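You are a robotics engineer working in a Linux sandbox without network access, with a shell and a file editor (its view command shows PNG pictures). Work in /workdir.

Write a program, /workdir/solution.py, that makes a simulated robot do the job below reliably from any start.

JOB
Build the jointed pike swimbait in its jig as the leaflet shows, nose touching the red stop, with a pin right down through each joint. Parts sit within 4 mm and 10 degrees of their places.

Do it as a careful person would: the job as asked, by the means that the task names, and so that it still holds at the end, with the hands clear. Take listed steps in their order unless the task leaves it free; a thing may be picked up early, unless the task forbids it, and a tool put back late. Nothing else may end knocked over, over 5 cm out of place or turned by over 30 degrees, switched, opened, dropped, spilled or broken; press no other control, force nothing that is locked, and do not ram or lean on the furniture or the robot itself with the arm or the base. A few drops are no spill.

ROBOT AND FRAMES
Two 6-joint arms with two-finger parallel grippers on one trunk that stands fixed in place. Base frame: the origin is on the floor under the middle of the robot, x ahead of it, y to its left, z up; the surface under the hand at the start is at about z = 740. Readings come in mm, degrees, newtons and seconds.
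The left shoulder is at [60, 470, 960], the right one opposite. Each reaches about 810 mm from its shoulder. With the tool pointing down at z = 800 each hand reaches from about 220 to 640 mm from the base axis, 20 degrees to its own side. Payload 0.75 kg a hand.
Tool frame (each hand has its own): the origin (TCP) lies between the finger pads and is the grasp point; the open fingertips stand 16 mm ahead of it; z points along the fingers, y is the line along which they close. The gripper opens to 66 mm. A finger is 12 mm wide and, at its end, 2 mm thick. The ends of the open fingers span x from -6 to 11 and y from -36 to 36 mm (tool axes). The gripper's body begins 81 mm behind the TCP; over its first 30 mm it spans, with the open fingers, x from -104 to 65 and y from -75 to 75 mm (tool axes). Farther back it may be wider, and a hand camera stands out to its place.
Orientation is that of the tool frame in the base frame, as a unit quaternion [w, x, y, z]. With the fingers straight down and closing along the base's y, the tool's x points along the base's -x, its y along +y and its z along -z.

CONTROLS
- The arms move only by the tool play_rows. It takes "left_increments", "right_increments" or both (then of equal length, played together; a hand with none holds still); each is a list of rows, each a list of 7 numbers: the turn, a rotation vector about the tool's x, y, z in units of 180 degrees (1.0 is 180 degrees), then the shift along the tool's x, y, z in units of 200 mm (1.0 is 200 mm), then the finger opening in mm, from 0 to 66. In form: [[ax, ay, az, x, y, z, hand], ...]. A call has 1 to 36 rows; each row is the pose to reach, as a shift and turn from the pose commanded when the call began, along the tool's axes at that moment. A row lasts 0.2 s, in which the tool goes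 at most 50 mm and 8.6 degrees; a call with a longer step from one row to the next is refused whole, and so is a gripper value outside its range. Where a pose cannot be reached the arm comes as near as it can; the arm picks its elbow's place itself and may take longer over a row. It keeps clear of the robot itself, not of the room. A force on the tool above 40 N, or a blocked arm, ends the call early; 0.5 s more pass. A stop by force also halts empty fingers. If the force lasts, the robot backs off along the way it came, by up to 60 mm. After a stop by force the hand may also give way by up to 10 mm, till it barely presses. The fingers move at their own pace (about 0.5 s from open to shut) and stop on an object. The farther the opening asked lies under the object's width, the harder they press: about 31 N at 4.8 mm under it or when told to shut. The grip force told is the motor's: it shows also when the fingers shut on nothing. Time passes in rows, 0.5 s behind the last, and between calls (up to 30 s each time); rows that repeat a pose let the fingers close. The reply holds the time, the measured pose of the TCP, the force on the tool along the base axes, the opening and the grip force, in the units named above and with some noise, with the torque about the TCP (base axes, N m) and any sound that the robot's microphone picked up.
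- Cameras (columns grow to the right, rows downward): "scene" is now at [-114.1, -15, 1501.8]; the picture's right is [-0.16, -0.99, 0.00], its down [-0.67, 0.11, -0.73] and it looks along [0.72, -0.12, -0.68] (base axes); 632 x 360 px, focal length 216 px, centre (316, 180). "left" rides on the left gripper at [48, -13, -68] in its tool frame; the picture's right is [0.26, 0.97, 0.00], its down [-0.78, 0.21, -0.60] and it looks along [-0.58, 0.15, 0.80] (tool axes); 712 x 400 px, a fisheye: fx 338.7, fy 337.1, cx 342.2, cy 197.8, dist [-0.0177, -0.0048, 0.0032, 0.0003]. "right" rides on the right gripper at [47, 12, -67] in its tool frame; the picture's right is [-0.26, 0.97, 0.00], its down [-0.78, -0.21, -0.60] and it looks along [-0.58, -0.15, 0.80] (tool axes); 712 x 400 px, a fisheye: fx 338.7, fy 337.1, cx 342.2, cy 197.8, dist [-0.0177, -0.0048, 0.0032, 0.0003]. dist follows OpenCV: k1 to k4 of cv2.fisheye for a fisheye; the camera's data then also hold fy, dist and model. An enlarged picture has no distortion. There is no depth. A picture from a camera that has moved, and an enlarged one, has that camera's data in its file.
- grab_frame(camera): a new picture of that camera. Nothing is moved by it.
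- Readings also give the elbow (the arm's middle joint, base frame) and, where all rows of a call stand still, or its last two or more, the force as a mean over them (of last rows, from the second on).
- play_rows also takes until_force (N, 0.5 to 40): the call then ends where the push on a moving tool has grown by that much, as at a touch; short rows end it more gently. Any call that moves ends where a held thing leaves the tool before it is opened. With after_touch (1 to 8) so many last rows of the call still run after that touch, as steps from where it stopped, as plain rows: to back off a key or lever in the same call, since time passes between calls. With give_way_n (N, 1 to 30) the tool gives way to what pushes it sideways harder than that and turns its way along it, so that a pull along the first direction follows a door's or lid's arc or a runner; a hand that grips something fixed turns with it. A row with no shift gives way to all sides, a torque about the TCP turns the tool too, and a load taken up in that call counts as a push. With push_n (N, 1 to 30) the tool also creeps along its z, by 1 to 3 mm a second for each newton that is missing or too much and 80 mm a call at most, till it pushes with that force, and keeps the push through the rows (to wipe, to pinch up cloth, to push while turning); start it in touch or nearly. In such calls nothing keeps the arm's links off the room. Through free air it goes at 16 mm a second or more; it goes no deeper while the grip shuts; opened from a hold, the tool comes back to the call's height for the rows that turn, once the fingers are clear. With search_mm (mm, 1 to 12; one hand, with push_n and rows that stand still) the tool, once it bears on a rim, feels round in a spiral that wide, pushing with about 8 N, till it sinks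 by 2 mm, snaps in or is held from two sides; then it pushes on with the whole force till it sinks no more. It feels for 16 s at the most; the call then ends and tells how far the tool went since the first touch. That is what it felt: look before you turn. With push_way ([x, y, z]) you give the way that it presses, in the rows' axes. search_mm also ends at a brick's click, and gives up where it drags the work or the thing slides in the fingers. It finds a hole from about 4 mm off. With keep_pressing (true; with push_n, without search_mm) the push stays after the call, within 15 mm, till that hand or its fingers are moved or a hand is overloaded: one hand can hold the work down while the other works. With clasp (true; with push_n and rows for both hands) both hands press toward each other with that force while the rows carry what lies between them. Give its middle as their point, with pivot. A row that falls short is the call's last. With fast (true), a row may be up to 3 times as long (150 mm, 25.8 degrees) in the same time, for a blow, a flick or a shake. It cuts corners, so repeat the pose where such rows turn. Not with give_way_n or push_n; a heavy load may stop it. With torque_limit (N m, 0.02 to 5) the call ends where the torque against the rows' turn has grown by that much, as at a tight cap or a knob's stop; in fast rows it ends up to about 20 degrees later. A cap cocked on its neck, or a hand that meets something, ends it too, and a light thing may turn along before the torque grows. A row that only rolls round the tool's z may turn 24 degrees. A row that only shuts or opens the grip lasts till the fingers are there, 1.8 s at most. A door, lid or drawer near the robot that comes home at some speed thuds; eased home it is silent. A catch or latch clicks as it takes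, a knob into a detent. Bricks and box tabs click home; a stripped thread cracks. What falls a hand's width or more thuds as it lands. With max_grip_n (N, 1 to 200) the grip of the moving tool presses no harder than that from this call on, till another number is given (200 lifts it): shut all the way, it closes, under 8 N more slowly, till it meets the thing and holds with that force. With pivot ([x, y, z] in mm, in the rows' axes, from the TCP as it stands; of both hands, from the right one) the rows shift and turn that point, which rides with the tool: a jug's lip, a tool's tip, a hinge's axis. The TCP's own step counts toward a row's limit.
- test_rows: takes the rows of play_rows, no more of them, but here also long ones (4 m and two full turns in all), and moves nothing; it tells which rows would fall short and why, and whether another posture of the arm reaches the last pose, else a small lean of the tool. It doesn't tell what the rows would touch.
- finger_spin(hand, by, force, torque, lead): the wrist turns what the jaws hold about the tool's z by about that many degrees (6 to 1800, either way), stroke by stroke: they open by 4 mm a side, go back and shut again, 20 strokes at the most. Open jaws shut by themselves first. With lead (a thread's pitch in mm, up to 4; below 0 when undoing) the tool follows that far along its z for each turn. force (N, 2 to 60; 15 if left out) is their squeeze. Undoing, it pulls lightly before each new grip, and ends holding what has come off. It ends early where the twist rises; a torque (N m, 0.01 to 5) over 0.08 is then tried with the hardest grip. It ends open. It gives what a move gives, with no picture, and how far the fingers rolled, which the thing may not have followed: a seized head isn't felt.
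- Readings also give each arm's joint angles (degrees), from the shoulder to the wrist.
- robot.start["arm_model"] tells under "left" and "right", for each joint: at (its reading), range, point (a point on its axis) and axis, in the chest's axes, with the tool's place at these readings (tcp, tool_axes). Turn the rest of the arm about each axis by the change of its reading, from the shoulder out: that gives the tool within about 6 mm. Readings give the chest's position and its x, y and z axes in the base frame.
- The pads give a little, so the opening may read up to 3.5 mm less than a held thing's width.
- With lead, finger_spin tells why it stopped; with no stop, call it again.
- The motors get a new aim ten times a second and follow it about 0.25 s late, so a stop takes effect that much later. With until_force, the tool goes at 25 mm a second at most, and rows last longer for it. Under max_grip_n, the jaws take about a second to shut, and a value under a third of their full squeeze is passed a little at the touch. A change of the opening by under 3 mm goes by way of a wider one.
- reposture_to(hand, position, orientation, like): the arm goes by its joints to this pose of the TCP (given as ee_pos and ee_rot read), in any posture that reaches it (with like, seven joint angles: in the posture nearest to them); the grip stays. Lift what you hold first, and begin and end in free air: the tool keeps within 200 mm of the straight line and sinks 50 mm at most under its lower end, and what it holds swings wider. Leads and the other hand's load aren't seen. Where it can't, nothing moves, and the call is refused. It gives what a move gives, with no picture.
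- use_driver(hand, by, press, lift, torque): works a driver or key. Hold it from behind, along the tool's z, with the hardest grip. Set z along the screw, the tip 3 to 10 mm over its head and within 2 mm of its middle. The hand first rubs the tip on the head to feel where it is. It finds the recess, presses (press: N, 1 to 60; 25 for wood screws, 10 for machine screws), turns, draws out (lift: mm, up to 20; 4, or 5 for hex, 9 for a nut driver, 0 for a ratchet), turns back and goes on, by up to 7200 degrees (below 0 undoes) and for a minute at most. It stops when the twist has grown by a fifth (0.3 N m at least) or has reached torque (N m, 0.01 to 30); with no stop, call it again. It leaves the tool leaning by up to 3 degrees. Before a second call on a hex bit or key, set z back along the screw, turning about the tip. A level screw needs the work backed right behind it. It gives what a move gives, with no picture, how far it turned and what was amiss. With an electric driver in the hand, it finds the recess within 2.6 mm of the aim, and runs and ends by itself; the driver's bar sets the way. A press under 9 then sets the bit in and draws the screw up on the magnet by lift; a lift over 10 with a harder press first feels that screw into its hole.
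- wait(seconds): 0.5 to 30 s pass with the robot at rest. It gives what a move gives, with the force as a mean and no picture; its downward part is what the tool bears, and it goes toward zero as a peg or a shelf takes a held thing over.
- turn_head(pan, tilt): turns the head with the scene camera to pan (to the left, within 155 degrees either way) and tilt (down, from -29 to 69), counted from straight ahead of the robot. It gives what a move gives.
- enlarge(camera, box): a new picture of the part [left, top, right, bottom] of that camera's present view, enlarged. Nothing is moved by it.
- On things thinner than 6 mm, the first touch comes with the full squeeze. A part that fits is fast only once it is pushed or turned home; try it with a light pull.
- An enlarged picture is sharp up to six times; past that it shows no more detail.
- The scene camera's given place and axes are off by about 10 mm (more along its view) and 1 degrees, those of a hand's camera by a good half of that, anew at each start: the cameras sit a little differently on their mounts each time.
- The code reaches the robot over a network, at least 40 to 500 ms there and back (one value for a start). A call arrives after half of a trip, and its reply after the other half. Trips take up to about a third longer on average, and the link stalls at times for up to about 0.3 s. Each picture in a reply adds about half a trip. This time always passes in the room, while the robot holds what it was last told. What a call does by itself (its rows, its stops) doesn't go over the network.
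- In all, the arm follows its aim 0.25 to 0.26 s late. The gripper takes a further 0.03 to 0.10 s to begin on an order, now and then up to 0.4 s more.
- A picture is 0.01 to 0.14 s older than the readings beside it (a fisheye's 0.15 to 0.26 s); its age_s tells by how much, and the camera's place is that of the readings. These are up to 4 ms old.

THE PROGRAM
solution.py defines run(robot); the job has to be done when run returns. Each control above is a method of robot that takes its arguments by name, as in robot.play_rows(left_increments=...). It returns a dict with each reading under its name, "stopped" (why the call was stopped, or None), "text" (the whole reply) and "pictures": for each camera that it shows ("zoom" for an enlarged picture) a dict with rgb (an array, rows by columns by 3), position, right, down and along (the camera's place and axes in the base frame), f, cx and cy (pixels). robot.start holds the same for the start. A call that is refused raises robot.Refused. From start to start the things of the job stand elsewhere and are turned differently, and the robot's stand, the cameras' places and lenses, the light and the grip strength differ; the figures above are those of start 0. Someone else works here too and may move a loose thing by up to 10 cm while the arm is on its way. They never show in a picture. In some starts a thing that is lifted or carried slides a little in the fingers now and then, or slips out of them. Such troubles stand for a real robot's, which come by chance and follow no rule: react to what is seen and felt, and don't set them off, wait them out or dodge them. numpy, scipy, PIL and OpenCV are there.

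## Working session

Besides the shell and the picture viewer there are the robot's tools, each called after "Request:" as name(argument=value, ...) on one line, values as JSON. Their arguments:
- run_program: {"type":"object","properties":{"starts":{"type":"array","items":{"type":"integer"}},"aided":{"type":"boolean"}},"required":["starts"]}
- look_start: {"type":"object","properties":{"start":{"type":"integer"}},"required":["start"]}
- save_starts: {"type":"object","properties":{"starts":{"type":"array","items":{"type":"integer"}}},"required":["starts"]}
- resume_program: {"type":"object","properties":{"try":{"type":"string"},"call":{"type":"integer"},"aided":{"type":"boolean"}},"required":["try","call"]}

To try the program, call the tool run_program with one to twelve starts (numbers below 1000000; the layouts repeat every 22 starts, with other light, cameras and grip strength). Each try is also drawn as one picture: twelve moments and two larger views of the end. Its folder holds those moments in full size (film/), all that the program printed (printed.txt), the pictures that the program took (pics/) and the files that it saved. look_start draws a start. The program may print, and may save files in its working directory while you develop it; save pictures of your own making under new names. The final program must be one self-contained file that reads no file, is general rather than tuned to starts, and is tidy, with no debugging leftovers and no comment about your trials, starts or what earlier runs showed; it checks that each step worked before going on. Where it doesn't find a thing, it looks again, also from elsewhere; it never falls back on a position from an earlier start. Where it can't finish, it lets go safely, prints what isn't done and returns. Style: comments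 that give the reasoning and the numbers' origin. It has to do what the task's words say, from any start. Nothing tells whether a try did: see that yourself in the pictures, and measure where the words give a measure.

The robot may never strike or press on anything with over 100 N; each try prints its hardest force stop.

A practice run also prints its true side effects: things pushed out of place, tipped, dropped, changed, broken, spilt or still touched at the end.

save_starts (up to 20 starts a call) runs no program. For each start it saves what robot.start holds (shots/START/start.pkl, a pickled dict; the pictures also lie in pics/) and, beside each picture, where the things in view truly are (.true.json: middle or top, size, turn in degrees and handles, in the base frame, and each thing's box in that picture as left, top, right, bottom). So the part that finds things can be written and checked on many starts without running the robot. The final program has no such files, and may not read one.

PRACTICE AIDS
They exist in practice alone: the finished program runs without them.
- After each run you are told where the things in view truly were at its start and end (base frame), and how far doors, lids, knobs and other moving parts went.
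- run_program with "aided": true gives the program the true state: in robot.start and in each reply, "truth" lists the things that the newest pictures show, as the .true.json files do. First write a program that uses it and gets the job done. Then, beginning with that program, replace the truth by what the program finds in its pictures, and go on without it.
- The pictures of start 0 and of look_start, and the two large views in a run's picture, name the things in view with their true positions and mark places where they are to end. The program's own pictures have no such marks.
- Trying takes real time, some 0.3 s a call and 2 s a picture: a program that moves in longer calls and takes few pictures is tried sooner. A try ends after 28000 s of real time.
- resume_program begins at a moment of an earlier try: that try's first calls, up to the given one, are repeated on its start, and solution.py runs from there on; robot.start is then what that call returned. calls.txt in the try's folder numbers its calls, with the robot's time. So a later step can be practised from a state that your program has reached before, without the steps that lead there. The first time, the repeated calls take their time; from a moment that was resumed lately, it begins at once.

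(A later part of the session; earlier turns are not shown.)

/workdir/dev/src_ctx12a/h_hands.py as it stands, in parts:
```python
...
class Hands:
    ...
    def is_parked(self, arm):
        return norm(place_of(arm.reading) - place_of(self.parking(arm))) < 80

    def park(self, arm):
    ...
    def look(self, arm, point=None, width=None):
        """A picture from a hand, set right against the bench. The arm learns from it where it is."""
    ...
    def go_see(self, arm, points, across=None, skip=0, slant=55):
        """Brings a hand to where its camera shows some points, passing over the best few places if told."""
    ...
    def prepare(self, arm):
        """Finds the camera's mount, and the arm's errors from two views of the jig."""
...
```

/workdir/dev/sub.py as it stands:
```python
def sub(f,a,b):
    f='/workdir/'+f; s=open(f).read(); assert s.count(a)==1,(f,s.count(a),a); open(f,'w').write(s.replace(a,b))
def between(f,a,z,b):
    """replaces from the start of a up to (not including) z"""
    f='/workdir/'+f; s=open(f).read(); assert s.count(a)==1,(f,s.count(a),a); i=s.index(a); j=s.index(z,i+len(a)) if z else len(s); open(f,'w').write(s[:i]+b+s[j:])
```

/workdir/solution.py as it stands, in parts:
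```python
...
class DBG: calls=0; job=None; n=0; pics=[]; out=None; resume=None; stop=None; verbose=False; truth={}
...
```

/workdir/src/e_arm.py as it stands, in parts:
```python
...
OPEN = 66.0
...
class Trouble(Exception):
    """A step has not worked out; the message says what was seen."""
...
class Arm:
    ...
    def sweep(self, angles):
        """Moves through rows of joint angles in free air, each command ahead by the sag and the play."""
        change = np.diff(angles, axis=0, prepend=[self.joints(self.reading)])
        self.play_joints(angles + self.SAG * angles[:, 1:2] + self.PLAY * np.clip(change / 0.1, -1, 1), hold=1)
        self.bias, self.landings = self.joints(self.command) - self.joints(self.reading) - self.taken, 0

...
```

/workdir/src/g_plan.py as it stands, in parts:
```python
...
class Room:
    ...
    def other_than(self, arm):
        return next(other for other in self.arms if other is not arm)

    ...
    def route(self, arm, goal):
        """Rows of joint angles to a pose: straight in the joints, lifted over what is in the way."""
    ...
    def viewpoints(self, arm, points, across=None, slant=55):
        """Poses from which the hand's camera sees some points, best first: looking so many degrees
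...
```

```bash
cd /workdir && grep -n -B7 -A4 "finds no place" runs/038_start158/log.txt | grep -v "align pic" | cut -c1-190 | head -50
```

```text
544- 491  816.5    glide r miss [0.7 0.8 0.9] F[ 0.9  0.1 -2.1] w20.2 g0 
545- 491  816.5 === CHECKPOINT finish real 1380 cpu 157
546- 491  816.5 TRUTH head [38. -2. 21.] y0 t0; chest seg [94.  0. 22.] y1 t0; belly seg [141.   1.  22.] y1 t0; tail segm [186.   3.  21.] y5 t0; tail fin [238.   8.   9.] y-30 t98; dorsal 
547- 491  816.5 === CHECKPOINT finish
551: 495  820.2 TROUBLE the right hand finds no place to look from
552- 495  820.2 === CHECKPOINT finish real 1403 cpu 161
553- 495  820.2 TRUTH head [38. -2. 21.] y0 t0; chest seg [94.  0. 22.] y1 t0; belly seg [141.   1.  22.] y1 t0; tail segm [186.   3.  21.] y5 t0; tail fin [238.   8.   9.] y-30 t98; dorsal 
554- 495  820.2 === CHECKPOINT finish
558: 499  826.3 TROUBLE the right hand finds no place to look from
559- 499  826.3 === CHECKPOINT finish real 1420 cpu 165
560- 499  826.3 TRUTH head [38. -2. 21.] y0 t0; chest seg [94.  0. 22.] y1 t0; belly seg [141.   1.  22.] y1 t0; tail segm [186.   3.  21.] y5 t0; tail fin [238.   8.   9.] y-30 t98; dorsal 
561- 499  826.3 === CHECKPOINT finish
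565: 503  832.2 TROUBLE the right hand finds no place to look from
566- 503  832.2 === CHECKPOINT finish real 1435 cpu 169
567- 503  832.2 TRUTH head [38. -2. 21.] y0 t0; chest seg [94.  0. 22.] y1 t0; belly seg [141.   1.  22.] y1 t0; tail segm [186.   3.  21.] y5 t0; tail fin [238.   8.   9.] y-30 t98; dorsal 
568- 503  832.2 === CHECKPOINT finish
572: 507  838.1 TROUBLE the right hand finds no place to look from
573- 507  838.1 === CHECKPOINT finish real 1449 cpu 172
574- 507  838.1 TRUTH head [38. -2. 21.] y0 t0; chest seg [94.  0. 22.] y1 t0; belly seg [141.   1.  22.] y1 t0; tail segm [186.   3.  21.] y5 t0; tail fin [238.   8.   9.] y-30 t98; dorsal 
575- 507  838.1 === CHECKPOINT finish
579: 511  843.7 TROUBLE the right hand finds no place to look from
580- 511  843.7 === CHECKPOINT finish real 1466 cpu 176
581- 511  843.7 TRUTH head [38. -2. 21.] y0 t0; chest seg [94.  0. 22.] y1 t0; belly seg [141.   1.  22.] y1 t0; tail segm [186.   3.  21.] y5 t0; tail fin [238.   8.   9.] y-30 t98; dorsal 
582- 511  843.7 === CHECKPOINT finish
586: 515  849.5 TROUBLE the right hand finds no place to look from
587- 515  849.5 === CHECKPOINT finish real 1484 cpu 180
588- 515  849.5 TRUTH head [38. -2. 21.] y0 t0; chest seg [94.  0. 22.] y1 t0; belly seg [141.   1.  22.] y1 t0; tail segm [186.   3.  21.] y5 t0; tail fin [238.   8.   9.] y-30 t98; dorsal 
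589- 515  849.5 === CHECKPOINT finish
593: 519  855.2 TROUBLE the right hand finds no place to look from
594- 519  855.2 === CHECKPOINT finish real 1499 cpu 184
595- 519  855.2 TRUTH head [38. -2. 21.] y0 t0; chest seg [94.  0. 22.] y1 t0; belly seg [141.   1.  22.] y1 t0; tail segm [186.   3.  21.] y5 t0; tail fin [238.   8.   9.] y-30 t98; dorsal 
596- 519  855.2 === CHECKPOINT finish
```

```bash
cd /workdir && python3 - <<'E'
exec(open('dev/sub.py').read())
between('src/h_hands.py','    def go_see(','    def prepare(','''    def go_see(self, arm, points, across=None, skip=0, slant=55):
        """Brings a hand to where its camera shows some points, passing over the best few places if told.
        If need be, empty hands are parked first, so that all ways are free."""
        idle = [hand for hand in (self.room.other_than(arm), arm) if not hand.held and not self.is_parked(hand)]
        arm.opening = 0 if arm.held else OPEN
        for aside in (None, *idle):
            if aside:
                self.park(aside)
            for tool in itertools.islice(self.room.viewpoints(arm, points, across, slant), skip, skip + 8):
                angles = self.room.route(arm, tool)
                if angles is not None:
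                    arm.sweep(angles)
                    return self.look(arm)
        raise Trouble(f'the {arm.side} hand finds no place to look from')

''')
E
python3 dev/unused.py; awk 'length>120 {print FILENAME": "FNR}' src/*.py; python3 dev/build.py dbg.py && time python3 dev/mock.py 0 4 8 2>&1 | tail -20
```

```text
2669 lines
The swimbait is built.
start 0 built 9 calls 336 sim 474 cpu 31
The swimbait is built.
start 4 built 9 calls 327 sim 450 cpu 18
The swimbait is built.
start 8 built 9 calls 346 sim 484 cpu 31
real	1m20.987s
user	0m57.166s
sys	0m0.598s
```

```bash
cd /workdir && cat src/e_arm.py
```

```text
# ---------------------------------------------------------------------------------------------
# The arms: their geometry, where they truly are, and how to bring soft joints to a pose.
# ---------------------------------------------------------------------------------------------

DOWN = np.diag([-1.0, 1.0, -1.0])
OPEN = 66.0
TOUCH = 4.5  # N; in free air the joints' friction alone reads up to 3
PADS = np.array([2.5, 0, 11])  # where the fingers hold small things, in the tool's frame

# The hand as balls [x, y, z, radius] in the tool's frame; a finger's y counts from its inner face.
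FINGER_BALLS = np.array(
    [[x, y, z, radius] for z, xs, y, radius in (
        (15, (-1.7, 2.6, 7), 0.6, 1), (10, (-2.7, 2.6, 7), 2.2, 2), (4, (-4, 1.5, 7), 4, 3.2), (-4, (-5, 7), 6.4, 4.6),
        (-14, (-7, 7), 9.3, 6.5), (-26, (-9, 9), 13, 9), (-42, (-11, 15), 16, 12), (-62, (-10, 10), 16, 13))
     for x in xs])
BODY_BALLS = np.array(
    [[x, y, -91, 16] for x in (-7, 7) for y in (-60, -36, -12, 12, 36, 60)]  # the fingers' rail
    + [[50, y, -76, 17] for y in (-12, 12)]  # the camera
    + [[-78, y, -120, 27] for y in (-10, 10)] + [[-42, 0, -120, 20]]  # the mount on the other side
    + [[0, 0, -125, 33], [0, 0, -165, 40], [0, 0, -200, 45]], float)  # motor and wrist


class Trouble(Exception):
    """A step has not worked out; the message says what was seen."""


class Missing(Trouble):
    """A part has not shown in a whole search."""


class Link:
    """Calls the robot and keeps its newest readings."""

    def __init__(self, robot):
        self.robot, self.readings = robot, dict(robot.start)

    def call(self, control, **arguments):
        reply = getattr(self.robot, control)(**arguments)
        self.readings.update(reply)
        return reply

    def picture(self, camera, box=None):
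        reply = self.call('enlarge', camera=camera, box=box) if box else self.call('grab_frame', camera=camera)
        return next(iter(reply['pictures'].values()))


class Arm:
    # Link lengths and joint ranges from robot.start['arm_model']; the upper arm has a kink at its end.
    UPPER, FORE, HAND, KINK = 305.9, 299.6, 199.7, 11.31
    FLANGE = turn(Y, -90) @ DOWN
    # The elbow is kept from straightening and the wrist from passing through its straight posture.
    LOWEST = np.array([-175, -104, 24, -150, 8, -175])
    HIGHEST = np.array([175, 70, 178, 150, 126, 175])
    # Friction, measured by turning each joint to and fro: a joint stops PLAY degrees short of its
    # command. The arm's weight adds SAG degrees for each degree that the shoulder leans forward.
    PLAY, SAG = np.array([0.28, 0.79, 0.45, 0.17, 0.12, 0.26]), np.array([0, -0.015, 0.005, 0, -0.007, 0])
    # What makes the hand lie off its reading: offsets of the six joints, a shift of the shoulder
    # against the frame that the scene camera set up, a turn of the hand, and a rest that holds nearby.
    NEARBY = slack(1.5, 0.35)
    FIRST_DOUBT = block_diag(np.diag(np.radians([1.5, 1, 1, 2.5, 2.5, 2.5]) ** 2), slack([20, 20, 6], 0.7), NEARBY)

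    def __init__(self, link, side):
        self.link, self.side = link, side
        self.outward = 1 if side == 'left' else -1
        self.shoulder = np.array([60, 470 * self.outward, 960.0])
        self.command, self.opening = self.reading, OPEN
        self.errors, self.doubt = np.zeros(18), self.FIRST_DOUBT
        self.last_fix = self.joints(self.reading)
        # In free air a joint's command leads it by bias + taken, where taken lies within the play.
        self.bias, self.taken, self.landings = np.zeros(6), np.zeros(6), 0
        self.lens = View(link.robot.start['pictures'][side])
        self.mount = inverse(self.reading) @ self.lens.pose
        self.held, self.grasp = None, None  # the thing in the fingers, and how it is held
        self.setbacks = 0  # the troubles since it was taken

    # ----- geometry

    def chain(self, angles):
        """For joint angles: a point on each joint's axis, the axes, and the tool's pose."""
        base = turn(Z, angles[..., 0])
        upper = base @ turn(Y, angles[..., 1] + self.KINK - 90)
        fore = base @ turn(Y, angles[..., 1] + angles[..., 2] - 90)
        rolled = fore @ turn(X, angles[..., 3])
        bent = rolled @ turn(Y, angles[..., 4])
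        tool = bent @ turn(X, angles[..., 5]) @ self.FLANGE
        elbow = self.shoulder + self.UPPER * upper[..., 0]
        wrist = elbow + self.FORE * fore[..., 0]
        points = np.stack(np.broadcast_arrays(self.shoulder, self.shoulder, elbow, wrist, wrist, wrist), -2)
        axes = np.stack([base[..., 2], base[..., 1], base[..., 1], fore[..., 0], rolled[..., 1], bent[..., 0]], -2)
        return points, axes, pose(wrist + self.HAND * tool[..., 2], tool)

    def joints(self, tool):
        """The joint angles for a pose; if it is too far, the elbow comes out straight."""
        wrist = place_of(tool) - self.HAND * tool[..., :3, 2] - self.shoulder
        reach = np.clip(norm(wrist), 60, self.UPPER + self.FORE - 0.01)
        heading = np.degrees(np.arctan2(wrist[..., 1], wrist[..., 0]))
        rise = np.degrees(np.arcsin(unit(wrist)[..., 2])
                          + np.arccos((self.UPPER ** 2 + reach ** 2 - self.FORE ** 2) / (2 * self.UPPER * reach)))
        bend = np.degrees(np.arccos((reach ** 2 - self.UPPER ** 2 - self.FORE ** 2) / (2 * self.UPPER * self.FORE)))
        rest = turn(Y, rise - bend) @ turn(Z, -heading) @ axes_of(tool) @ self.FLANGE.T
        hand = np.degrees([np.arctan2(rest[..., 1, 0], -rest[..., 2, 0]), np.arccos(np.clip(rest[..., 0, 0], -1, 1)),
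                           np.arctan2(rest[..., 0, 1], rest[..., 0, 2])])
        return np.stack([heading, 90 - self.KINK - rise, bend + self.KINK, *hand], -1)

    def freedom(self, angles):
        """The degrees that are left to the nearest end of a joint's range."""
        return np.minimum(angles - self.LOWEST, self.HIGHEST - angles).min(-1)

    def balls(self, tool, opening, forearm=False):
        """The centres and radii of balls that fill the hand at a pose or at a stack of poses."""
        fingers = [(FINGER_BALLS + [0, opening / 2, 0, 0]) * [1, side, 1, 1] for side in (-1, 1)]
        hand = np.vstack([*fingers, BODY_BALLS])
        centres, radii = carry(tool, hand[:, :3]), hand[:, 3]
        if forearm:
            elbow, wrist = np.split(self.chain(self.joints(tool))[0][..., 2:4, :], 2, -2)
            centres = np.concatenate([centres, wrist + np.linspace(0.15, 1, 6)[:, None] * (elbow - wrist)], -2)
            radii = np.r_[radii, np.full(6, 45)]
        return centres, radii

    def laden_balls(self, tools, opening):
        """The balls of hand and forearm, and small ones all over what is held."""
        centres, radii = self.balls(tools, opening, True)
        if not self.held:
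            return centres, radii
        load = carry(tools @ self.grip, self.held.shape.surface[::6])
        return np.concatenate([centres, load], -2), np.r_[radii, np.ones(load.shape[-2])]

    # ----- where the hand truly is

    @property
    def reading(self):
        w, x, y, z = self.link.readings[self.side + '_ee_rot']
        return pose(self.link.readings[self.side + '_ee_pos'], Rotation.from_quat([x, y, z, w]).as_matrix())

    @property
    def width(self):
        return self.link.readings[self.side + '_width']

    @property
    def push(self):
        """How hard the tool presses down, in N."""
        return self.link.readings[self.side + '_wrist_force'][2]

    @property
    def tool(self):
        return self.truth_of(self.reading)

    def effect(self, angles):
        """The tool's twist for each of the 18 errors, and the share of the nearby one that holds here."""
        points, axes, tool = self.chain(angles)
        effect = np.zeros(angles.shape[:-1] + (6, 18))
        swings = np.cross(axes, place_of(tool)[..., None, :] - points)
        effect[..., :6] = np.swapaxes(np.concatenate([swings, axes], -1), -1, -2)
        effect[..., :3, 6:9], effect[..., 3:, 9:12], effect[..., 12:] = np.eye(3), axes_of(tool), np.eye(6)
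        share = np.exp(-norm((angles - self.last_fix) / [30, 40, 60, 60, 60, 120]))
        return effect, np.where(np.arange(18) < 12, 1, share[..., None])

    def offset(self, reading):
        effect, kept = self.effect(self.joints(reading))
        return (effect @ (kept * self.errors)[..., None])[..., 0]

    def truth_of(self, reading):
        return twisted(reading, self.offset(reading), place_of(reading))

    def reading_for(self, tool, rounds=4):
        reading = tool
        for _ in range(rounds):
            reading = twisted(tool, -self.offset(reading), place_of(tool))
        return reading

    def expected(self):
        """The errors and their covariance as they hold here, and how they move the camera."""
        effect, kept = self.effect(self.joints(self.reading))
        doubt = self.doubt * np.outer(kept, kept)
        doubt[12:, 12:] += (1 - kept[-1] ** 2) * self.NEARBY + slack(0.3, 0.1)
        doubt[6:8, 6:8] += 0.3 ** 2 * np.eye(2)  # the board is loose and may creep
        lever = axes_of(self.tool) @ place_of(self.mount)
        effect[:3] += np.cross(effect[3:].T, lever).T
        return kept * self.errors, doubt, effect

    def learn(self, view):
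        """Kalman step: takes over where a fit has found the camera, for a view just taken."""
        errors, doubt, effect = self.expected()
        before = effect @ doubt @ effect.T
        gain = doubt @ effect.T @ np.linalg.inv(before)
        self.errors = errors + gain @ twist_between(self.tool @ self.mount, view.pose)
        self.doubt = doubt - gain @ (before - view.doubt) @ gain.T
        self.last_fix = self.joints(self.reading)
        self.follow()

    def is_placed(self):
        """Whether the camera's place is known to a few mm here."""
        _, doubt, effect = self.expected()
        return np.trace((effect @ doubt @ effect.T)[:3, :3]) < 4 ** 2

    @property
    def grip(self):
        """The held thing's pose in the tool's frame."""
        return inverse(self.grasp.pose)

    def regard(self, tool):
        """Notes that the held thing was seen where it is, while the tool was at a pose."""
        self.grasp = self.grasp._replace(pose=inverse(self.held.pose) @ tool)

    def follow(self):
        if self.held:
            self.held.pose = self.tool @ self.grip

    # ----- the camera

    def fingers(self, tool, width=None):
        return [Thing(shape, tool @ pose([0, side * (width or self.width) / 2, 0])) for side, shape in FINGERS.items()]

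    def look(self, point=None, width=None):
        """A new picture, if a point is given of a field so many mm wide round it."""
        self.lens.pose = self.tool @ self.mount
        view = View(self.link.picture(self.side, None if point is None else self.lens.box_round(point, width)))
        _, doubt, effect = self.expected()
        view.pose, view.doubt = self.tool @ self.mount, effect @ doubt @ effect.T
        view.riders = [(finger.shape, finger.pose) for finger in self.fingers(inverse(self.mount))]
        self.follow()
        return view

    def find_mount(self, view):
        """The camera sits some mm off its given place. The open fingers in its picture tell where."""
        given, fingers, tips = self.mount, self.fingers(np.eye(4)), np.array([2.5, 0, 8])
        view.riders, tries = [], []
        for back in (-12, -6, 0, 6, 12):
            view.pose = shifted(given, back * unit(place_of(given)))
            for _ in range(2):
                view.pose = shifted(view.pose, tips - carry(slide(view, fingers, 15)[0], tips))
            fit([view], fingers, {view: (given, slack(6, 0.4))}, 4)
            tries.append((min(view.match(finger)[0] for finger in fingers), view.pose))
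        score, mount = max(tries, key=lambda found: found[0])
        if score > 0.5:
            self.mount = mount
        return score > 0.5

    # ----- moving

    def play(self, commands, hold=0, **options):
        """Plays commanded poses, with steps put in where a row would be too long."""
        steps = []
        for goal in commands:
            last = steps[-1] if steps else self.command
            count = int(max(norm(place_of(goal) - place_of(last)) / 48, angle_between(goal, last) / 8.4)) + 1
            steps.extend(between(last, goal, np.arange(1, count + 1) / count))
        steps += steps[-1:] * hold
        for change in np.diff(self.joints(np.array([self.command, *steps])), axis=0):
            self.taken = np.clip(self.taken + change, -self.PLAY, self.PLAY)
        while steps:
            # A row's turn is counted from the call's start and must stay under half a turn.
            batch = list(itertools.takewhile(lambda step: angle_between(step, self.command) < 160, steps[:36]))
            relative = inverse(self.command) @ np.array(batch)
            rows = np.c_[rotation_vector(relative) / np.pi, place_of(relative) / 200, np.full(len(batch), self.opening)]
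            reply = self.link.call('play_rows', **{self.side + '_increments': rows.tolist()}, **options)
            self.command, steps = batch[-1], steps[len(batch):]
            self.follow()
            if reply['stopped'] or 'out of reach' in reply['text']:
                self.command = self.reading
                raise Trouble(f"the {self.side} arm was stopped ({reply['stopped'] or 'out of reach'})")

    def play_joints(self, angles, **options):
        self.play(self.chain(np.clip(angles, self.LOWEST - 6, self.HIGHEST - 0.3))[2], **options)

    def sweep(self, angles):
        """Moves through rows of joint angles in free air, each command ahead by the sag and the play."""
        change = np.diff(angles, axis=0, prepend=[self.joints(self.reading)])
        self.play_joints(angles + self.SAG * angles[:, 1:2] + self.PLAY * np.clip(change / 0.1, -1, 1), hold=1)
        self.bias, self.landings = self.joints(self.command) - self.joints(self.reading) - self.taken, 0

    def turn_joints(self, changes, **options):
        """Turns the joints on from where they are. One that has to turn back first crosses its play."""
        angles = self.joints(self.reading)
        # A command that is farther ahead than friction explains is pressing on something: ease that off.
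        free = self.bias + self.taken
        ahead = np.clip(self.joints(self.command) - angles, free - 1, free + 1)
        crossing = np.where(abs(changes[-1]) > self.PLAY / 6, np.sign(changes[-1]) * self.PLAY - self.taken, 0)
        self.play_joints(angles + ahead + crossing + changes, **options)

    def glide(self, goal, step=8.0, **options):
        """Moves the tool straight to a true pose near by."""
        start, goal = self.reading, self.reading_for(goal)
        count = int(max(norm(place_of(goal) - place_of(start)) / step, angle_between(start, goal) / 4)) + 1
        angles = self.joints(between(start, goal, np.arange(1, count + 1) / count))
        self.turn_joints(angles - self.joints(start), **options)

    def nudge(self, shift, point):
        """Shifts a point of the tool by a few mm, with the least turning of the joints that stick most."""
        points, axes, tool = self.chain(self.joints(self.reading))
        levers = np.radians(np.cross(axes, carry(tool, point) - points))
        ease = levers * np.array([1, 0.4, 1, 0.5, 1, 0.1])[:, None]
        self.turn_joints((ease @ np.linalg.solve(levers.T @ ease, shift))[None])

    def miss(self, goal, point):
        return carry(goal, point) - carry(self.tool, point)

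    def settle(self, goal, point=PADS, within=1.0, height=1.5, tries=8):
        """Brings a point of the tool to its place. Each move ends some tenths of a mm off by chance,
        but a joint at rest stays put: so it corrects by a part of the miss till one try is good."""
        if self.freedom(self.joints(self.reading_for(goal))) < -4:
            raise Trouble(f'the {self.side} arm does not reach')
        for _ in range(tries):
            miss = self.miss(goal, point)
            if norm(miss) > 6 or angle_between(goal, self.tool) > 2:
                self.glide(goal)
            elif norm(miss[:2]) > within or abs(miss[2]) > height:
                self.nudge(miss * np.where(abs(miss) > 1.5, 0.8, 0.5), point)
            else:
                return
        if norm(self.miss(goal, point)) > 6:
            raise Trouble(f'the {self.side} hand stays {norm(self.miss(goal, point)):.0f} mm off its goal')

    def across_play(self, way, share=1.0):
        """The command that takes up the joints' play for going a way, so that the tool sets off straight."""
        change = self.joints(shifted(self.reading, 5 * way)) - self.joints(self.reading)
        crossing = np.where(abs(change) > self.PLAY / 4, np.sign(change) * self.PLAY - self.taken, 0)
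        return self.chain(self.joints(self.command) + share * crossing)[2]

    def outward_at(self, tool):
        return unit((place_of(tool) - self.shoulder) * [1, 1, 0])

    def land(self, goal, point, within, tries=8):
        """Comes down on a pose, ready to go on downward, and goes round again till a point of the tool
        is near enough. The slant takes every joint across its play; it lies where nothing can be touched."""
        slant = 12 * np.cross(Z, self.outward_at(goal)) - 5 * self.outward_at(goal)
        path = np.outer([0, 1, 1, 0.5, 0, 0, 0], slant) + np.outer([28, 40, 40, 28, 16, 6, 0], Z)
        # The waist has no part in going down: backed into the middle of its play, it can't creep on.
        back = np.radians(0.8 * self.PLAY[0]) * np.cross(Z, place_of(goal) - self.shoulder)
        for _ in range(tries):
            # The height scatters most, so it stops short and sinks the rest of the way by the readings.
            reading = self.reading_for(shifted(goal, (4 if self.landings else 8) * Z))
            angles = self.joints(reading)
            if self.freedom(angles) < -3:
                raise Trouble(f'the {self.side} arm does not reach')
            taken = np.clip(angles - self.joints(shifted(reading, path[1])), -self.PLAY, self.PLAY)
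            command = self.chain(angles + self.bias + taken)[2]
            rise = shifted(self.across_play(Z), np.outer([0, 6, 22], Z))
            self.play([*rise, *shifted(command, path), shifted(command, back)])
            self.landings += 1
            self.bias = self.bias + (angles - self.joints(self.reading)) / min(self.landings, 3)
            if norm(self.miss(goal, point)[:2]) < within + 0.5:
                self.sink(goal, point, step=5)
                if norm(self.miss(goal, point)[:2]) < within:
                    return True
        return False

    def sink(self, goal, point=PADS, force=TOUCH, step=3.0):
        """Goes on straight down till a point of the tool is at its goal's height; True if it got there.
        It gives up at a touch, which shows as force and as lag: about 1 mm for each N.
        A hand that presses also drifts outward, and 8 mm of that would roll the fish over."""
        command = self.across_play(-Z, 0.8)
        lead, start = (place_of(self.reading) - place_of(command))[2], self.miss(goal, point)
        for count in range(20):
            miss = self.miss(goal, point)
            lag = (place_of(self.reading) - place_of(command))[2] - lead
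            drift = norm(miss[:2]) - norm(start[:2])
            # While it feels nothing, lag and drift come from joints that set off late.
            patience = 1 if self.push > 2.8 else 2
            if count and (self.push > force or lag > patience * (force + 3) or drift > patience * 2.5):
                return False
            if miss[2] > -1.2:
                return True
            # In free air too it drifts outward, by 0.08 mm for each mm that it sinks.
            way = 0.5 * miss * [1, 1, 0] - min(-miss[2], step) * (Z + 0.08 * self.outward_at(goal))
            self.play(shifted(command, np.outer([0.5, 1], way)))
            command = self.command
        return False

    def draw_out(self, way, length):
        """Pulls the held part out of its socket; True if it came. A hand that is held back swings inward,
        which locks the part harder. So it goes by short steps, aimed a little outward."""
        start = self.tool
        for _ in range(10):
            risen = -self.miss(start, PADS) @ way
            if risen > length or self.push < -11:  # with more, the board would come along
                break
            self.glide(shifted(start, (risen + 6) * way + 2 * self.outward_at(start)), step=3)
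        return -self.miss(start, PADS) @ way > length

    def relax(self):
        """Stops pressing, so that the hand doesn't jump when it lets go."""
        self.play_joints((self.joints(self.reading) + self.bias)[None])
        self.taken = np.zeros(6)

    def set_fingers(self, opening, force=200):
        self.opening = float(np.clip(opening, 0, OPEN))
        self.play([self.command], hold=1, max_grip_n=force)
```

```bash
cd /workdir && cp -r src dev/src_ctx13a && tail -3 solution.py | cut -c1-150 && grep -c "DBG.pick=(" solution.py
```

```text
    except Exception: note(traceback.format_exc()); print(traceback.format_exc()[-300:])
    finally:
        checkpoint(DBG.job,'end'); _truth(); note('real %.0f s, %d pictures'%(_time.time()-t0,len(DBG.pics))); pickle.dump(DBG.pics,open('pics.pkl','w
1
```

Request:
run_program(starts=[164,165,166,167,168,169,170,171,172,173,176,177], aided=true)

```text
start 164: the program ran to its end; ended at 1043 s after 511 calls; force stops 0; side effects: none; picture: runs/039_start164/film.png
truly, at the start (base frame, mm): pike head middle [556.0, 422.0, 761.0], turned 30.0 degrees; pike chest segment middle [488.0, 433.0, 754.0], turned 23.0 degrees; pike belly segment middle [441.0, -239.0, 773.0], turned -97.0 degrees; pike tail segment middle [414.0, 298.0, 772.0], turned -161.0 degrees; tail fin middle [600.0, 72.0, 774.0], turned -90.0 degrees; dorsal fin middle [600.0, -22.0, 779.0], turned -90.0 degrees; swimbait jig middle [485.0, 47.0, 771.0], turned -90.0 degrees; swimbait board middle [530.0, 50.0, 756.0], turned -90.0 degrees
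truly, at the end (base frame, mm): pike head middle [484.0, 139.0, 790.0], turned -90.0 degrees; pike chest segment middle [484.0, 83.0, 791.0], turned -90.0 degrees; pike belly segment middle [484.0, 35.0, 791.0], turned -90.0 degrees; pike tail segment middle [486.0, -10.0, 790.0], turned -88.0 degrees; hinge pin middle [484.0, 109.0, 794.0], turned -11.0 degrees; hinge pin middle [484.0, 58.0, 794.0], turned -11.0 degrees; hinge pin middle [485.0, 12.0, 794.0], turned -100.0 degrees; tail fin middle [487.0, -57.0, 793.0], turned -90.0 degrees; dorsal fin middle [486.0, -12.0, 815.0], turned -87.0 degrees; yellow lead middle [520.0, 515.0, 742.0]; yellow lead middle [520.0, -500.0, 742.0]; black lead middle [521.0, 600.0, 742.0]; black lead middle [521.0, -415.0, 742.0]; yellow plug middle [648.0, 535.0, 747.0], turned -90.0 degrees; yellow plug middle [648.0, 495.0, 747.0], turned -90.0 degrees; black plug middle [646.0, 580.0, 747.0], turned -90.0 degrees
The swimbait is built.

start 165: the program ran to its end; ended at 924 s after 489 calls; force stops 0; side effects: none; picture: runs/039_start165/film.png
truly, at the start (base frame, mm): pike head middle [542.0, 358.0, 772.0], turned -123.0 degrees; pike chest segment middle [390.0, 219.0, 762.0], turned -96.0 degrees; pike belly segment middle [374.0, -109.0, 762.0], turned 102.0 degrees; pike tail segment middle [445.0, 352.0, 772.0], turned -168.0 degrees; tail fin middle [600.0, 72.0, 774.0], turned -90.0 degrees; swimbait jig middle [485.0, 47.0, 771.0], turned -90.0 degrees; swimbait board middle [530.0, 50.0, 756.0], turned -90.0 degrees; yellow lead middle [520.0, -500.0, 742.0]; black lead middle [521.0, -415.0, 742.0]
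truly, at the end (base frame, mm): pike head middle [485.0, 139.0, 790.0], turned -92.0 degrees; pike chest segment middle [483.0, 83.0, 791.0], turned -92.0 degrees; pike belly segment middle [483.0, 36.0, 791.0], turned -92.0 degrees; pike tail segment middle [483.0, -10.0, 790.0], turned -88.0 degrees; hinge pin middle [484.0, 108.0, 794.0], turned -15.0 degrees; hinge pin middle [482.0, 59.0, 794.0], turned -14.0 degrees; hinge pin middle [482.0, 13.0, 794.0], turned -9.0 degrees; tail fin middle [485.0, -57.0, 793.0], turned -89.0 degrees; dorsal fin middle [483.0, -12.0, 815.0], turned -88.0 degrees; yellow lead middle [520.0, 515.0, 742.0]; yellow lead middle [520.0, -500.0, 742.0]; black lead middle [521.0, 600.0, 742.0]; black lead middle [521.0, -415.0, 742.0]; yellow plug middle [648.0, 535.0, 747.0], turned -90.0 degrees; yellow plug middle [648.0, -520.0, 747.0], turned -90.0 degrees; black plug middle [646.0, 580.0, 747.0], turned -90.0 degrees
The swimbait is built.

start 166: the program ran to its end; ended at 824 s after 499 calls; force stops 0; side effects: none; picture: runs/039_start166/film.png
truly, at the start (base frame, mm): pike head middle [374.0, 257.0, 762.0], turned 27.0 degrees; pike chest segment middle [387.0, 66.0, 762.0], turned -85.0 degrees; pike belly segment middle [458.0, -197.0, 773.0], turned 14.0 degrees; pike tail segment middle [619.0, 375.0, 772.0], turned -97.0 degrees; hinge pin middle [559.0, -139.0, 772.0], turned -90.0 degrees; hinge pin middle [559.0, -174.0, 772.0], turned -90.0 degrees; hinge pin middle [559.0, -209.0, 772.0], turned -90.0 degrees; tail fin middle [600.0, 72.0, 774.0], turned -90.0 degrees; dorsal fin middle [600.0, -22.0, 779.0], turned -90.0 degrees; black lead middle [521.0, -415.0, 742.0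]; swimbait jig middle [485.0, 47.0, 771.0], turned -90.0 degrees; swimbait board middle [530.0, 50.0, 756.0], turned -90.0 degrees; black plug middle [646.0, -395.0, 747.0], turned -90.0 degrees; yellow lead middle [520.0, -500.0, 742.0]; black plug middle [646.0, -435.0, 747.0], turned -90.0 degrees; yellow plug middle [648.0, -480.0, 747.0], turned -90.0 degrees
truly, at the end (base frame, mm): pike head middle [483.0, 139.0, 790.0], turned -90.0 degrees; pike chest segment middle [483.0, 83.0, 791.0], turned -90.0 degrees; pike belly segment middle [484.0, 36.0, 791.0], turned -90.0 degrees; pike tail segment middle [484.0, -9.0, 790.0], turned -92.0 degrees; hinge pin middle [483.0, 108.0, 794.0], turned -12.0 degrees; hinge pin middle [483.0, 59.0, 794.0], turned -11.0 degrees; hinge pin middle [484.0, 14.0, 794.0], turned -104.0 degrees; tail fin middle [483.0, -57.0, 793.0], turned -89.0 degrees; dorsal fin middle [483.0, -11.0, 815.0], turned -93.0 degrees; yellow lead middle [520.0, 515.0, 742.0]; yellow lead middle [520.0, -500.0, 742.0]; black lead middle [521.0, 600.0, 742.0]; black lead middle [521.0, -415.0, 742.0]; yellow plug middle [648.0, 535.0, 747.0], turned -90.0 degrees; black plug middle [646.0, 580.0, 747.0], turned -90.0 degrees; yellow plug middle [648.0, 495.0, 747.0], turned -90.0 degrees
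The swimbait is built.

start 167: the program ran to its end; ended at 1015 s after 585 calls; force stops 0; side effects: none; picture: runs/039_start167/film.png
truly, at the start (base frame, mm): pike head middle [388.0, 190.0, 761.0], turned -95.0 degrees; pike chest segment middle [593.0, 187.0, 773.0], turned -168.0 degrees; pike belly segment middle [377.0, -9.0, 762.0], turned 105.0 degrees; pike tail segment middle [526.0, 362.0, 772.0], turned 47.0 degrees; hinge pin middle [559.0, -139.0, 772.0], turned -90.0 degrees; hinge pin middle [559.0, -174.0, 772.0], turned -90.0 degrees; hinge pin middle [559.0, -209.0, 772.0], turned -90.0 degrees; tail fin middle [600.0, 72.0, 774.0], turned -90.0 degrees; dorsal fin middle [600.0, -22.0, 779.0], turned -90.0 degrees; swimbait jig middle [485.0, 47.0, 771.0], turned -90.0 degrees; black lead middle [521.0, -415.0, 742.0]; swimbait board middle [530.0, 50.0, 756.0], turned -90.0 degrees; yellow lead middle [520.0, -500.0, 742.0]; black plug middle [646.0, -395.0, 747.0], turned -90.0 degrees; black plug middle [646.0, -435.0, 747.0], turned -90.0 degrees
truly, at the end (base frame, mm): pike head middle [483.0, 139.0, 790.0], turned -90.0 degrees; pike chest segment middle [484.0, 84.0, 791.0], turned -90.0 degrees; pike belly segment middle [484.0, 36.0, 791.0], turned -90.0 degrees; pike tail segment middle [485.0, -8.0, 790.0], turned -87.0 degrees; hinge pin middle [483.0, 109.0, 794.0], turned -2.0 degrees; hinge pin middle [483.0, 59.0, 794.0], turned -34.0 degrees; hinge pin middle [484.0, 14.0, 794.0], turned -10.0 degrees; tail fin middle [486.0, -56.0, 793.0], turned -91.0 degrees; dorsal fin middle [485.0, -11.0, 815.0], turned -88.0 degrees; yellow lead middle [520.0, 515.0, 742.0]; black lead middle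 [521.0, 600.0, 742.0]; yellow lead middle [520.0, -500.0, 742.0]; black lead middle [521.0, -415.0, 742.0]; yellow plug middle [648.0, 535.0, 747.0], turned -90.0 degrees; black plug middle [646.0, 620.0, 747.0], turned -90.0 degrees; yellow plug middle [648.0, -520.0, 747.0], turned -90.0 degrees
belly: the belly has slipped out of the right hand
The swimbait is built.

start 168: the program ran to its end; ended at 732 s after 422 calls; force stops 0; side effects: none; picture: runs/039_start168/film.png
truly, at the start (base frame, mm): pike head middle [563.0, 397.0, 772.0], turned 90.0 degrees; pike chest segment middle [609.0, 250.0, 773.0], turned 28.0 degrees; pike belly segment middle [462.0, -167.0, 773.0], turned -158.0 degrees; pike tail segment middle [382.0, 182.0, 761.0], turned 31.0 degrees; hinge pin middle [559.0, -89.0, 772.0], turned -90.0 degrees; hinge pin middle [559.0, -124.0, 772.0], turned -90.0 degrees; hinge pin middle [559.0, -159.0, 772.0], turned -90.0 degrees; tail fin middle [600.0, 123.0, 774.0], turned -90.0 degrees; swimbait jig middle [485.0, 98.0, 771.0], turned -90.0 degrees; black lead middle [521.0, -365.0, 742.0]; swimbait board middle [530.0, 100.0, 756.0], turned -90.0 degrees; black plug middle [646.0, -345.0, 747.0], turned -90.0 degrees; yellow lead middle [521.0, -450.0, 742.0]; black plug middle [646.0, -385.0, 747.0], turned -90.0 degrees; yellow plug middle [648.0, -430.0, 747.0], turned -90.0 degrees
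truly, at the end (base frame, mm): pike head middle [483.0, 189.0, 790.0], turned -90.0 degrees; pike chest segment middle [483.0, 134.0, 791.0], turned -90.0 degrees; pike belly segment middle [483.0, 86.0, 791.0], turned -90.0 degrees; pike tail segment middle [485.0, 42.0, 790.0], turned -89.0 degrees; hinge pin middle [483.0, 158.0, 794.0], turned -124.0 degrees; hinge pin middle [484.0, 109.0, 794.0], turned -12.0 degrees; hinge pin middle [484.0, 64.0, 794.0], turned -101.0 degrees; tail fin middle [484.0, -6.0, 793.0], turned -92.0 degrees; dorsal fin middle [485.0, 39.0, 815.0], turned -89.0 degrees; yellow lead middle [520.0, 565.0, 742.0]; yellow lead middle [521.0, -450.0, 742.0]; black lead middle [520.0, 650.0, 742.0]; black lead middle [521.0, -365.0, 742.0]; yellow plug middle [648.0, -470.0, 747.0], turned -90.0 degrees; yellow plug middle [648.0, -430.0, 747.0], turned -90.0 degrees; black plug middle [646.0, -385.0, 747.0], turned -90.0 degrees
The swimbait is built.

start 169: the program ran to its end; ended at 830 s after 503 calls; force stops 0; side effects: none; picture: runs/039_start169/film.png
truly, at the start (base frame, mm): pike head middle [642.0, 346.0, 772.0], turned 132.0 degrees; pike chest segment middle [521.0, 270.0, 773.0], turned 71.0 degrees; pike belly segment middle [385.0, 32.0, 762.0], turned -169.0 degrees; pike tail segment middle [372.0, 177.0, 761.0], turned -134.0 degrees; tail fin middle [600.0, 73.0, 774.0], turned -90.0 degrees; dorsal fin middle [600.0, -22.0, 779.0], turned -90.0 degrees; swimbait jig middle [485.0, 48.0, 771.0], turned -90.0 degrees; swimbait board middle [530.0, 50.0, 756.0], turned -90.0 degrees
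truly, at the end (base frame, mm): pike head middle [484.0, 139.0, 790.0], turned -90.0 degrees; pike chest segment middle [484.0, 84.0, 791.0], turned -90.0 degrees; pike belly segment middle [486.0, 36.0, 791.0], turned -89.0 degrees; pike tail segment middle [487.0, -8.0, 790.0], turned -91.0 degrees; hinge pin middle [484.0, 109.0, 794.0], turned -28.0 degrees; hinge pin middle [485.0, 60.0, 794.0], turned -8.0 degrees; hinge pin middle [486.0, 15.0, 794.0], turned -10.0 degrees; tail fin middle [485.0, -56.0, 793.0], turned -94.0 degrees; dorsal fin middle [487.0, -11.0, 815.0], turned -90.0 degrees; yellow lead middle [521.0, -500.0, 742.0]; yellow lead middle [520.0, 515.0, 742.0]; black lead middle [520.0, 600.0, 742.0]; black lead middle [521.0, -415.0, 742.0]; yellow plug middle [648.0, -520.0, 747.0], turned -90.0 degrees; yellow plug middle [648.0, -480.0, 747.0], turned -90.0 degrees; yellow plug middle [648.0, 535.0, 747.0], turned -90.0 degrees
The swimbait is built.

start 170: the program ran to its end; ended at 941 s after 515 calls; force stops 0; side effects: none; picture: runs/039_start170/film.png
truly, at the start (base frame, mm): pike head middle [407.0, 291.0, 772.0], turned 54.0 degrees; pike chest segment middle [572.0, 289.0, 773.0], turned -9.0 degrees; pike belly segment middle [372.0, 95.0, 762.0], turned -109.0 degrees; pike tail segment middle [607.0, 371.0, 772.0], turned -136.0 degrees; hinge pin middle [559.0, -139.0, 772.0], turned -90.0 degrees; hinge pin middle [559.0, -174.0, 772.0], turned -90.0 degrees; hinge pin middle [559.0, -209.0, 772.0], turned -90.0 degrees; tail fin middle [600.0, 72.0, 774.0], turned -90.0 degrees; dorsal fin middle [600.0, -22.0, 779.0], turned -90.0 degrees; swimbait jig middle [485.0, 47.0, 771.0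], turned -90.0 degrees; yellow lead middle [520.0, -500.0, 742.0]; swimbait board middle [530.0, 50.0, 756.0], turned -90.0 degrees
truly, at the end (base frame, mm): pike head middle [483.0, 139.0, 790.0], turned -90.0 degrees; pike chest segment middle [483.0, 83.0, 791.0], turned -90.0 degrees; pike belly segment middle [484.0, 36.0, 791.0], turned -89.0 degrees; pike tail segment middle [485.0, -9.0, 790.0], turned -89.0 degrees; hinge pin middle [483.0, 108.0, 794.0], turned 11.0 degrees; hinge pin middle [483.0, 59.0, 794.0], turned -11.0 degrees; hinge pin middle [485.0, 14.0, 794.0], turned -13.0 degrees; tail fin middle [485.0, -56.0, 793.0], turned -91.0 degrees; dorsal fin middle [485.0, -11.0, 815.0], turned -89.0 degrees; yellow lead middle [520.0, 515.0, 742.0]; black lead middle [521.0, 600.0, 742.0]; yellow lead middle [520.0, -500.0, 742.0]; black lead middle [521.0, -415.0, 742.0]; yellow plug middle [648.0, 495.0, 747.0], turned -90.0 degrees; yellow plug middle [648.0, -520.0, 747.0], turned -90.0 degrees; yellow plug middle [648.0, -480.0, 747.0], turned -90.0 degrees
The swimbait is built.

start 171: the program ran to its end; ended at 902 s after 487 calls; force stops 0; side effects: none; picture: runs/039_start171/film.png
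truly, at the start (base frame, mm): pike head middle [615.0, 177.0, 772.0], turned 123.0 degrees; pike chest segment middle [633.0, 348.0, 773.0], turned -179.0 degrees; pike belly segment middle [368.0, -11.0, 762.0], turned 29.0 degrees; pike tail segment middle [461.0, 240.0, 772.0], turned -57.0 degrees; hinge pin middle [559.0, -139.0, 772.0], turned -90.0 degrees; hinge pin middle [559.0, -174.0, 772.0], turned -90.0 degrees; hinge pin middle [559.0, -209.0, 772.0], turned -90.0 degrees; tail fin middle [600.0, 72.0, 774.0], turned -90.0 degrees; dorsal fin middle [600.0, -22.0, 779.0], turned -90.0 degrees; swimbait jig middle [485.0, 47.0, 771.0], turned -90.0 degrees; swimbait board middle [530.0, 50.0, 756.0], turned -90.0 degrees; black lead middle [521.0, -415.0, 742.0]; yellow lead middle [520.0, 515.0, 742.0]
truly, at the end (base frame, mm): pike head middle [483.0, 139.0, 790.0], turned -90.0 degrees; pike chest segment middle [484.0, 83.0, 791.0], turned -90.0 degrees; pike belly segment middle [485.0, 36.0, 791.0], turned -90.0 degrees; pike tail segment middle [486.0, -9.0, 790.0], turned -89.0 degrees; hinge pin middle [483.0, 109.0, 794.0], turned 1.0 degrees; hinge pin middle [484.0, 59.0, 794.0], turned -12.0 degrees; hinge pin middle [485.0, 14.0, 794.0], turned -91.0 degrees; tail fin middle [486.0, -56.0, 793.0], turned -92.0 degrees; dorsal fin middle [486.0, -11.0, 815.0], turned -89.0 degrees; yellow lead middle [520.0, 515.0, 742.0]; black lead middle [521.0, 600.0, 742.0]; yellow lead middle [520.0, -500.0, 742.0]; black lead middle [521.0, -415.0, 742.0]; yellow plug middle [648.0, 535.0, 747.0], turned -90.0 degrees; black plug middle [646.0, 580.0, 747.0], turned -90.0 degrees; yellow plug middle [648.0, 495.0, 747.0], turned -90.0 degrees
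The swimbait is built.

start 172: the program ran to its end; ended at 930 s after 521 calls; force stops 0; side effects: none; picture: runs/039_start172/film.png
truly, at the start (base frame, mm): pike head middle [370.0, 156.0, 752.0], turned -80.0 degrees; pike chest segment middle [538.0, 409.0, 762.0], turned 165.0 degrees; pike belly segment middle [364.0, 84.0, 753.0], turned -108.0 degrees; pike tail segment middle [417.0, 341.0, 772.0], turned -68.0 degrees; tail fin middle [600.0, 72.0, 774.0], turned -90.0 degrees; dorsal fin middle [600.0, -22.0, 779.0], turned -90.0 degrees; swimbait jig middle [485.0, 47.0, 771.0], turned -90.0 degrees; swimbait board middle [530.0, 50.0, 756.0], turned -90.0 degrees
truly, at the end (base frame, mm): pike head middle [482.0, 139.0, 790.0], turned -90.0 degrees; pike chest segment middle [483.0, 83.0, 791.0], turned -89.0 degrees; pike belly segment middle [484.0, 36.0, 791.0], turned -89.0 degrees; pike tail segment middle [485.0, -9.0, 790.0], turned -88.0 degrees; hinge pin middle [482.0, 108.0, 794.0], turned -23.0 degrees; hinge pin middle [483.0, 58.0, 794.0], turned -11.0 degrees; hinge pin middle [484.0, 14.0, 794.0], turned -12.0 degrees; tail fin middle [485.0, -56.0, 795.0], turned -91.0 degrees; dorsal fin middle [485.0, -11.0, 815.0], turned -88.0 degrees; yellow lead middle [520.0, -500.0, 742.0]; yellow lead middle [520.0, 515.0, 742.0]; black lead middle [521.0, 600.0, 742.0]; black lead middle [521.0, -415.0, 742.0]; yellow plug middle [648.0, -520.0, 747.0], turned -90.0 degrees; yellow plug middle [648.0, -480.0, 747.0], turned -90.0 degrees; yellow plug middle [648.0, 495.0, 747.0], turned -90.0 degrees
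The swimbait is built.

start 173: the program ran to its end; ended at 904 s after 458 calls; force stops 0; side effects: none; picture: runs/039_start173/film.png
truly, at the start (base frame, mm): pike head middle [587.0, 369.0, 772.0], turned 106.0 degrees; pike chest segment middle [471.0, 361.0, 773.0], turned -125.0 degrees; pike belly segment middle [380.0, -3.0, 762.0], turned -105.0 degrees; pike tail segment middle [389.0, 97.0, 761.0], turned 151.0 degrees; tail fin middle [600.0, 72.0, 774.0], turned -90.0 degrees; dorsal fin middle [600.0, -22.0, 779.0], turned -90.0 degrees; swimbait jig middle [485.0, 47.0, 771.0], turned -90.0 degrees; swimbait board middle [530.0, 50.0, 756.0], turned -90.0 degrees
truly, at the end (base frame, mm): pike head middle [485.0, 139.0, 790.0], turned -90.0 degrees; pike chest segment middle [485.0, 83.0, 791.0], turned -90.0 degrees; pike belly segment middle [485.0, 36.0, 791.0], turned -90.0 degrees; pike tail segment middle [486.0, -9.0, 790.0], turned -88.0 degrees; hinge pin middle [485.0, 108.0, 794.0], turned -12.0 degrees; hinge pin middle [485.0, 59.0, 794.0], turned -12.0 degrees; hinge pin middle [485.0, 14.0, 794.0], turned -102.0 degrees; tail fin middle [486.0, -56.0, 793.0], turned -91.0 degrees; dorsal fin middle [486.0, -11.0, 815.0], turned -88.0 degrees; yellow lead middle [520.0, 515.0, 742.0]; yellow lead middle [520.0, -500.0, 742.0]; black lead middle [521.0, 600.0, 742.0]; black lead middle [521.0, -415.0, 742.0]; yellow plug middle [648.0, 535.0, 747.0], turned -90.0 degrees; yellow plug middle [648.0, 495.0, 747.0], turned -90.0 degrees; yellow plug middle [648.0, -520.0, 747.0], turned -90.0 degrees
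The swimbait is built.

start 176: the program ran to its end; ended at 670 s after 421 calls; force stops 0; side effects: none; picture: runs/039_start176/film.png
truly, at the start (base frame, mm): pike head middle [379.0, 300.0, 761.0], turned -109.0 degrees; pike chest segment middle [467.0, 223.0, 773.0], turned -5.0 degrees; pike belly segment middle [389.0, 1.0, 762.0], turned -178.0 degrees; pike tail segment middle [585.0, 369.0, 772.0], turned 75.0 degrees; hinge pin middle [559.0, -139.0, 772.0], turned -90.0 degrees; hinge pin middle [559.0, -174.0, 772.0], turned -90.0 degrees; hinge pin middle [559.0, -209.0, 772.0], turned -90.0 degrees; tail fin middle [600.0, 72.0, 774.0], turned -90.0 degrees; swimbait jig middle [485.0, 47.0, 771.0], turned -90.0 degrees; swimbait board middle [530.0, 50.0, 756.0], turned -90.0 degrees; black lead middle [521.0, -415.0, 742.0]; swimbait leaflet middle [762.0, 103.0, 873.0], turned -90.0 degrees; yellow lead middle [520.0, -500.0, 742.0]; black plug middle [646.0, -395.0, 747.0], turned -90.0 degrees
truly, at the end (base frame, mm): pike head middle [483.0, 139.0, 790.0], turned -90.0 degrees; pike chest segment middle [483.0, 83.0, 791.0], turned -90.0 degrees; pike belly segment middle [484.0, 36.0, 791.0], turned -89.0 degrees; pike tail segment middle [486.0, -9.0, 790.0], turned -88.0 degrees; hinge pin middle [483.0, 108.0, 794.0], turned -11.0 degrees; hinge pin middle [484.0, 58.0, 794.0], turned -11.0 degrees; hinge pin middle [485.0, 14.0, 794.0], turned -100.0 degrees; tail fin middle [486.0, -56.0, 793.0], turned -91.0 degrees; dorsal fin middle [486.0, -11.0, 815.0], turned -87.0 degrees; yellow lead middle [520.0, 515.0, 742.0]; black lead middle [521.0, 600.0, 742.0]; yellow lead middle [520.0, -500.0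, 742.0]; black lead middle [521.0, -415.0, 742.0]; yellow plug middle [648.0, 535.0, 747.0], turned -90.0 degrees; yellow plug middle [648.0, 495.0, 747.0], turned -90.0 degrees; black plug middle [646.0, 580.0, 747.0], turned -90.0 degrees
The swimbait is built.

start 177: the program ran to its end; ended at 691 s after 412 calls; force stops 0; side effects: none; picture: runs/039_start177/film.png
truly, at the start (base frame, mm): pike head middle [455.0, 333.0, 772.0], turned -76.0 degrees; pike chest segment middle [609.0, 330.0, 773.0], turned -9.0 degrees; pike belly segment middle [442.0, -223.0, 773.0], turned 150.0 degrees; pike tail segment middle [519.0, 341.0, 772.0], turned -115.0 degrees; tail fin middle [600.0, 72.0, 774.0], turned -90.0 degrees; dorsal fin middle [600.0, -22.0, 779.0], turned -90.0 degrees; swimbait jig middle [485.0, 47.0, 771.0], turned -90.0 degrees; yellow lead middle [520.0, -500.0, 742.0]; swimbait board middle [530.0, 50.0, 756.0], turned -90.0 degrees
truly, at the end (base frame, mm): pike head middle [483.0, 139.0, 790.0], turned -90.0 degrees; pike chest segment middle [483.0, 83.0, 791.0], turned -90.0 degrees; pike belly segment middle [483.0, 36.0, 791.0], turned -89.0 degrees; pike tail segment middle [486.0, -9.0, 790.0], turned -87.0 degrees; hinge pin middle [482.0, 108.0, 794.0], turned -30.0 degrees; hinge pin middle [483.0, 59.0, 794.0], turned -12.0 degrees; hinge pin middle [483.0, 14.0, 794.0], turned -15.0 degrees; tail fin middle [486.0, -56.0, 793.0], turned -90.0 degrees; dorsal fin middle [486.0, -12.0, 815.0], turned -89.0 degrees; yellow lead middle [520.0, 515.0, 742.0]; black lead middle [521.0, 600.0, 742.0]; yellow lead middle [520.0, -500.0, 742.0]; black lead middle [521.0, -415.0, 742.0]; yellow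 plug middle [648.0, 535.0, 747.0], turned -90.0 degrees; black plug middle [646.0, 580.0, 747.0], turned -90.0 degrees; yellow plug middle [648.0, 495.0, 747.0], turned -90.0 degrees
The swimbait is built.
```

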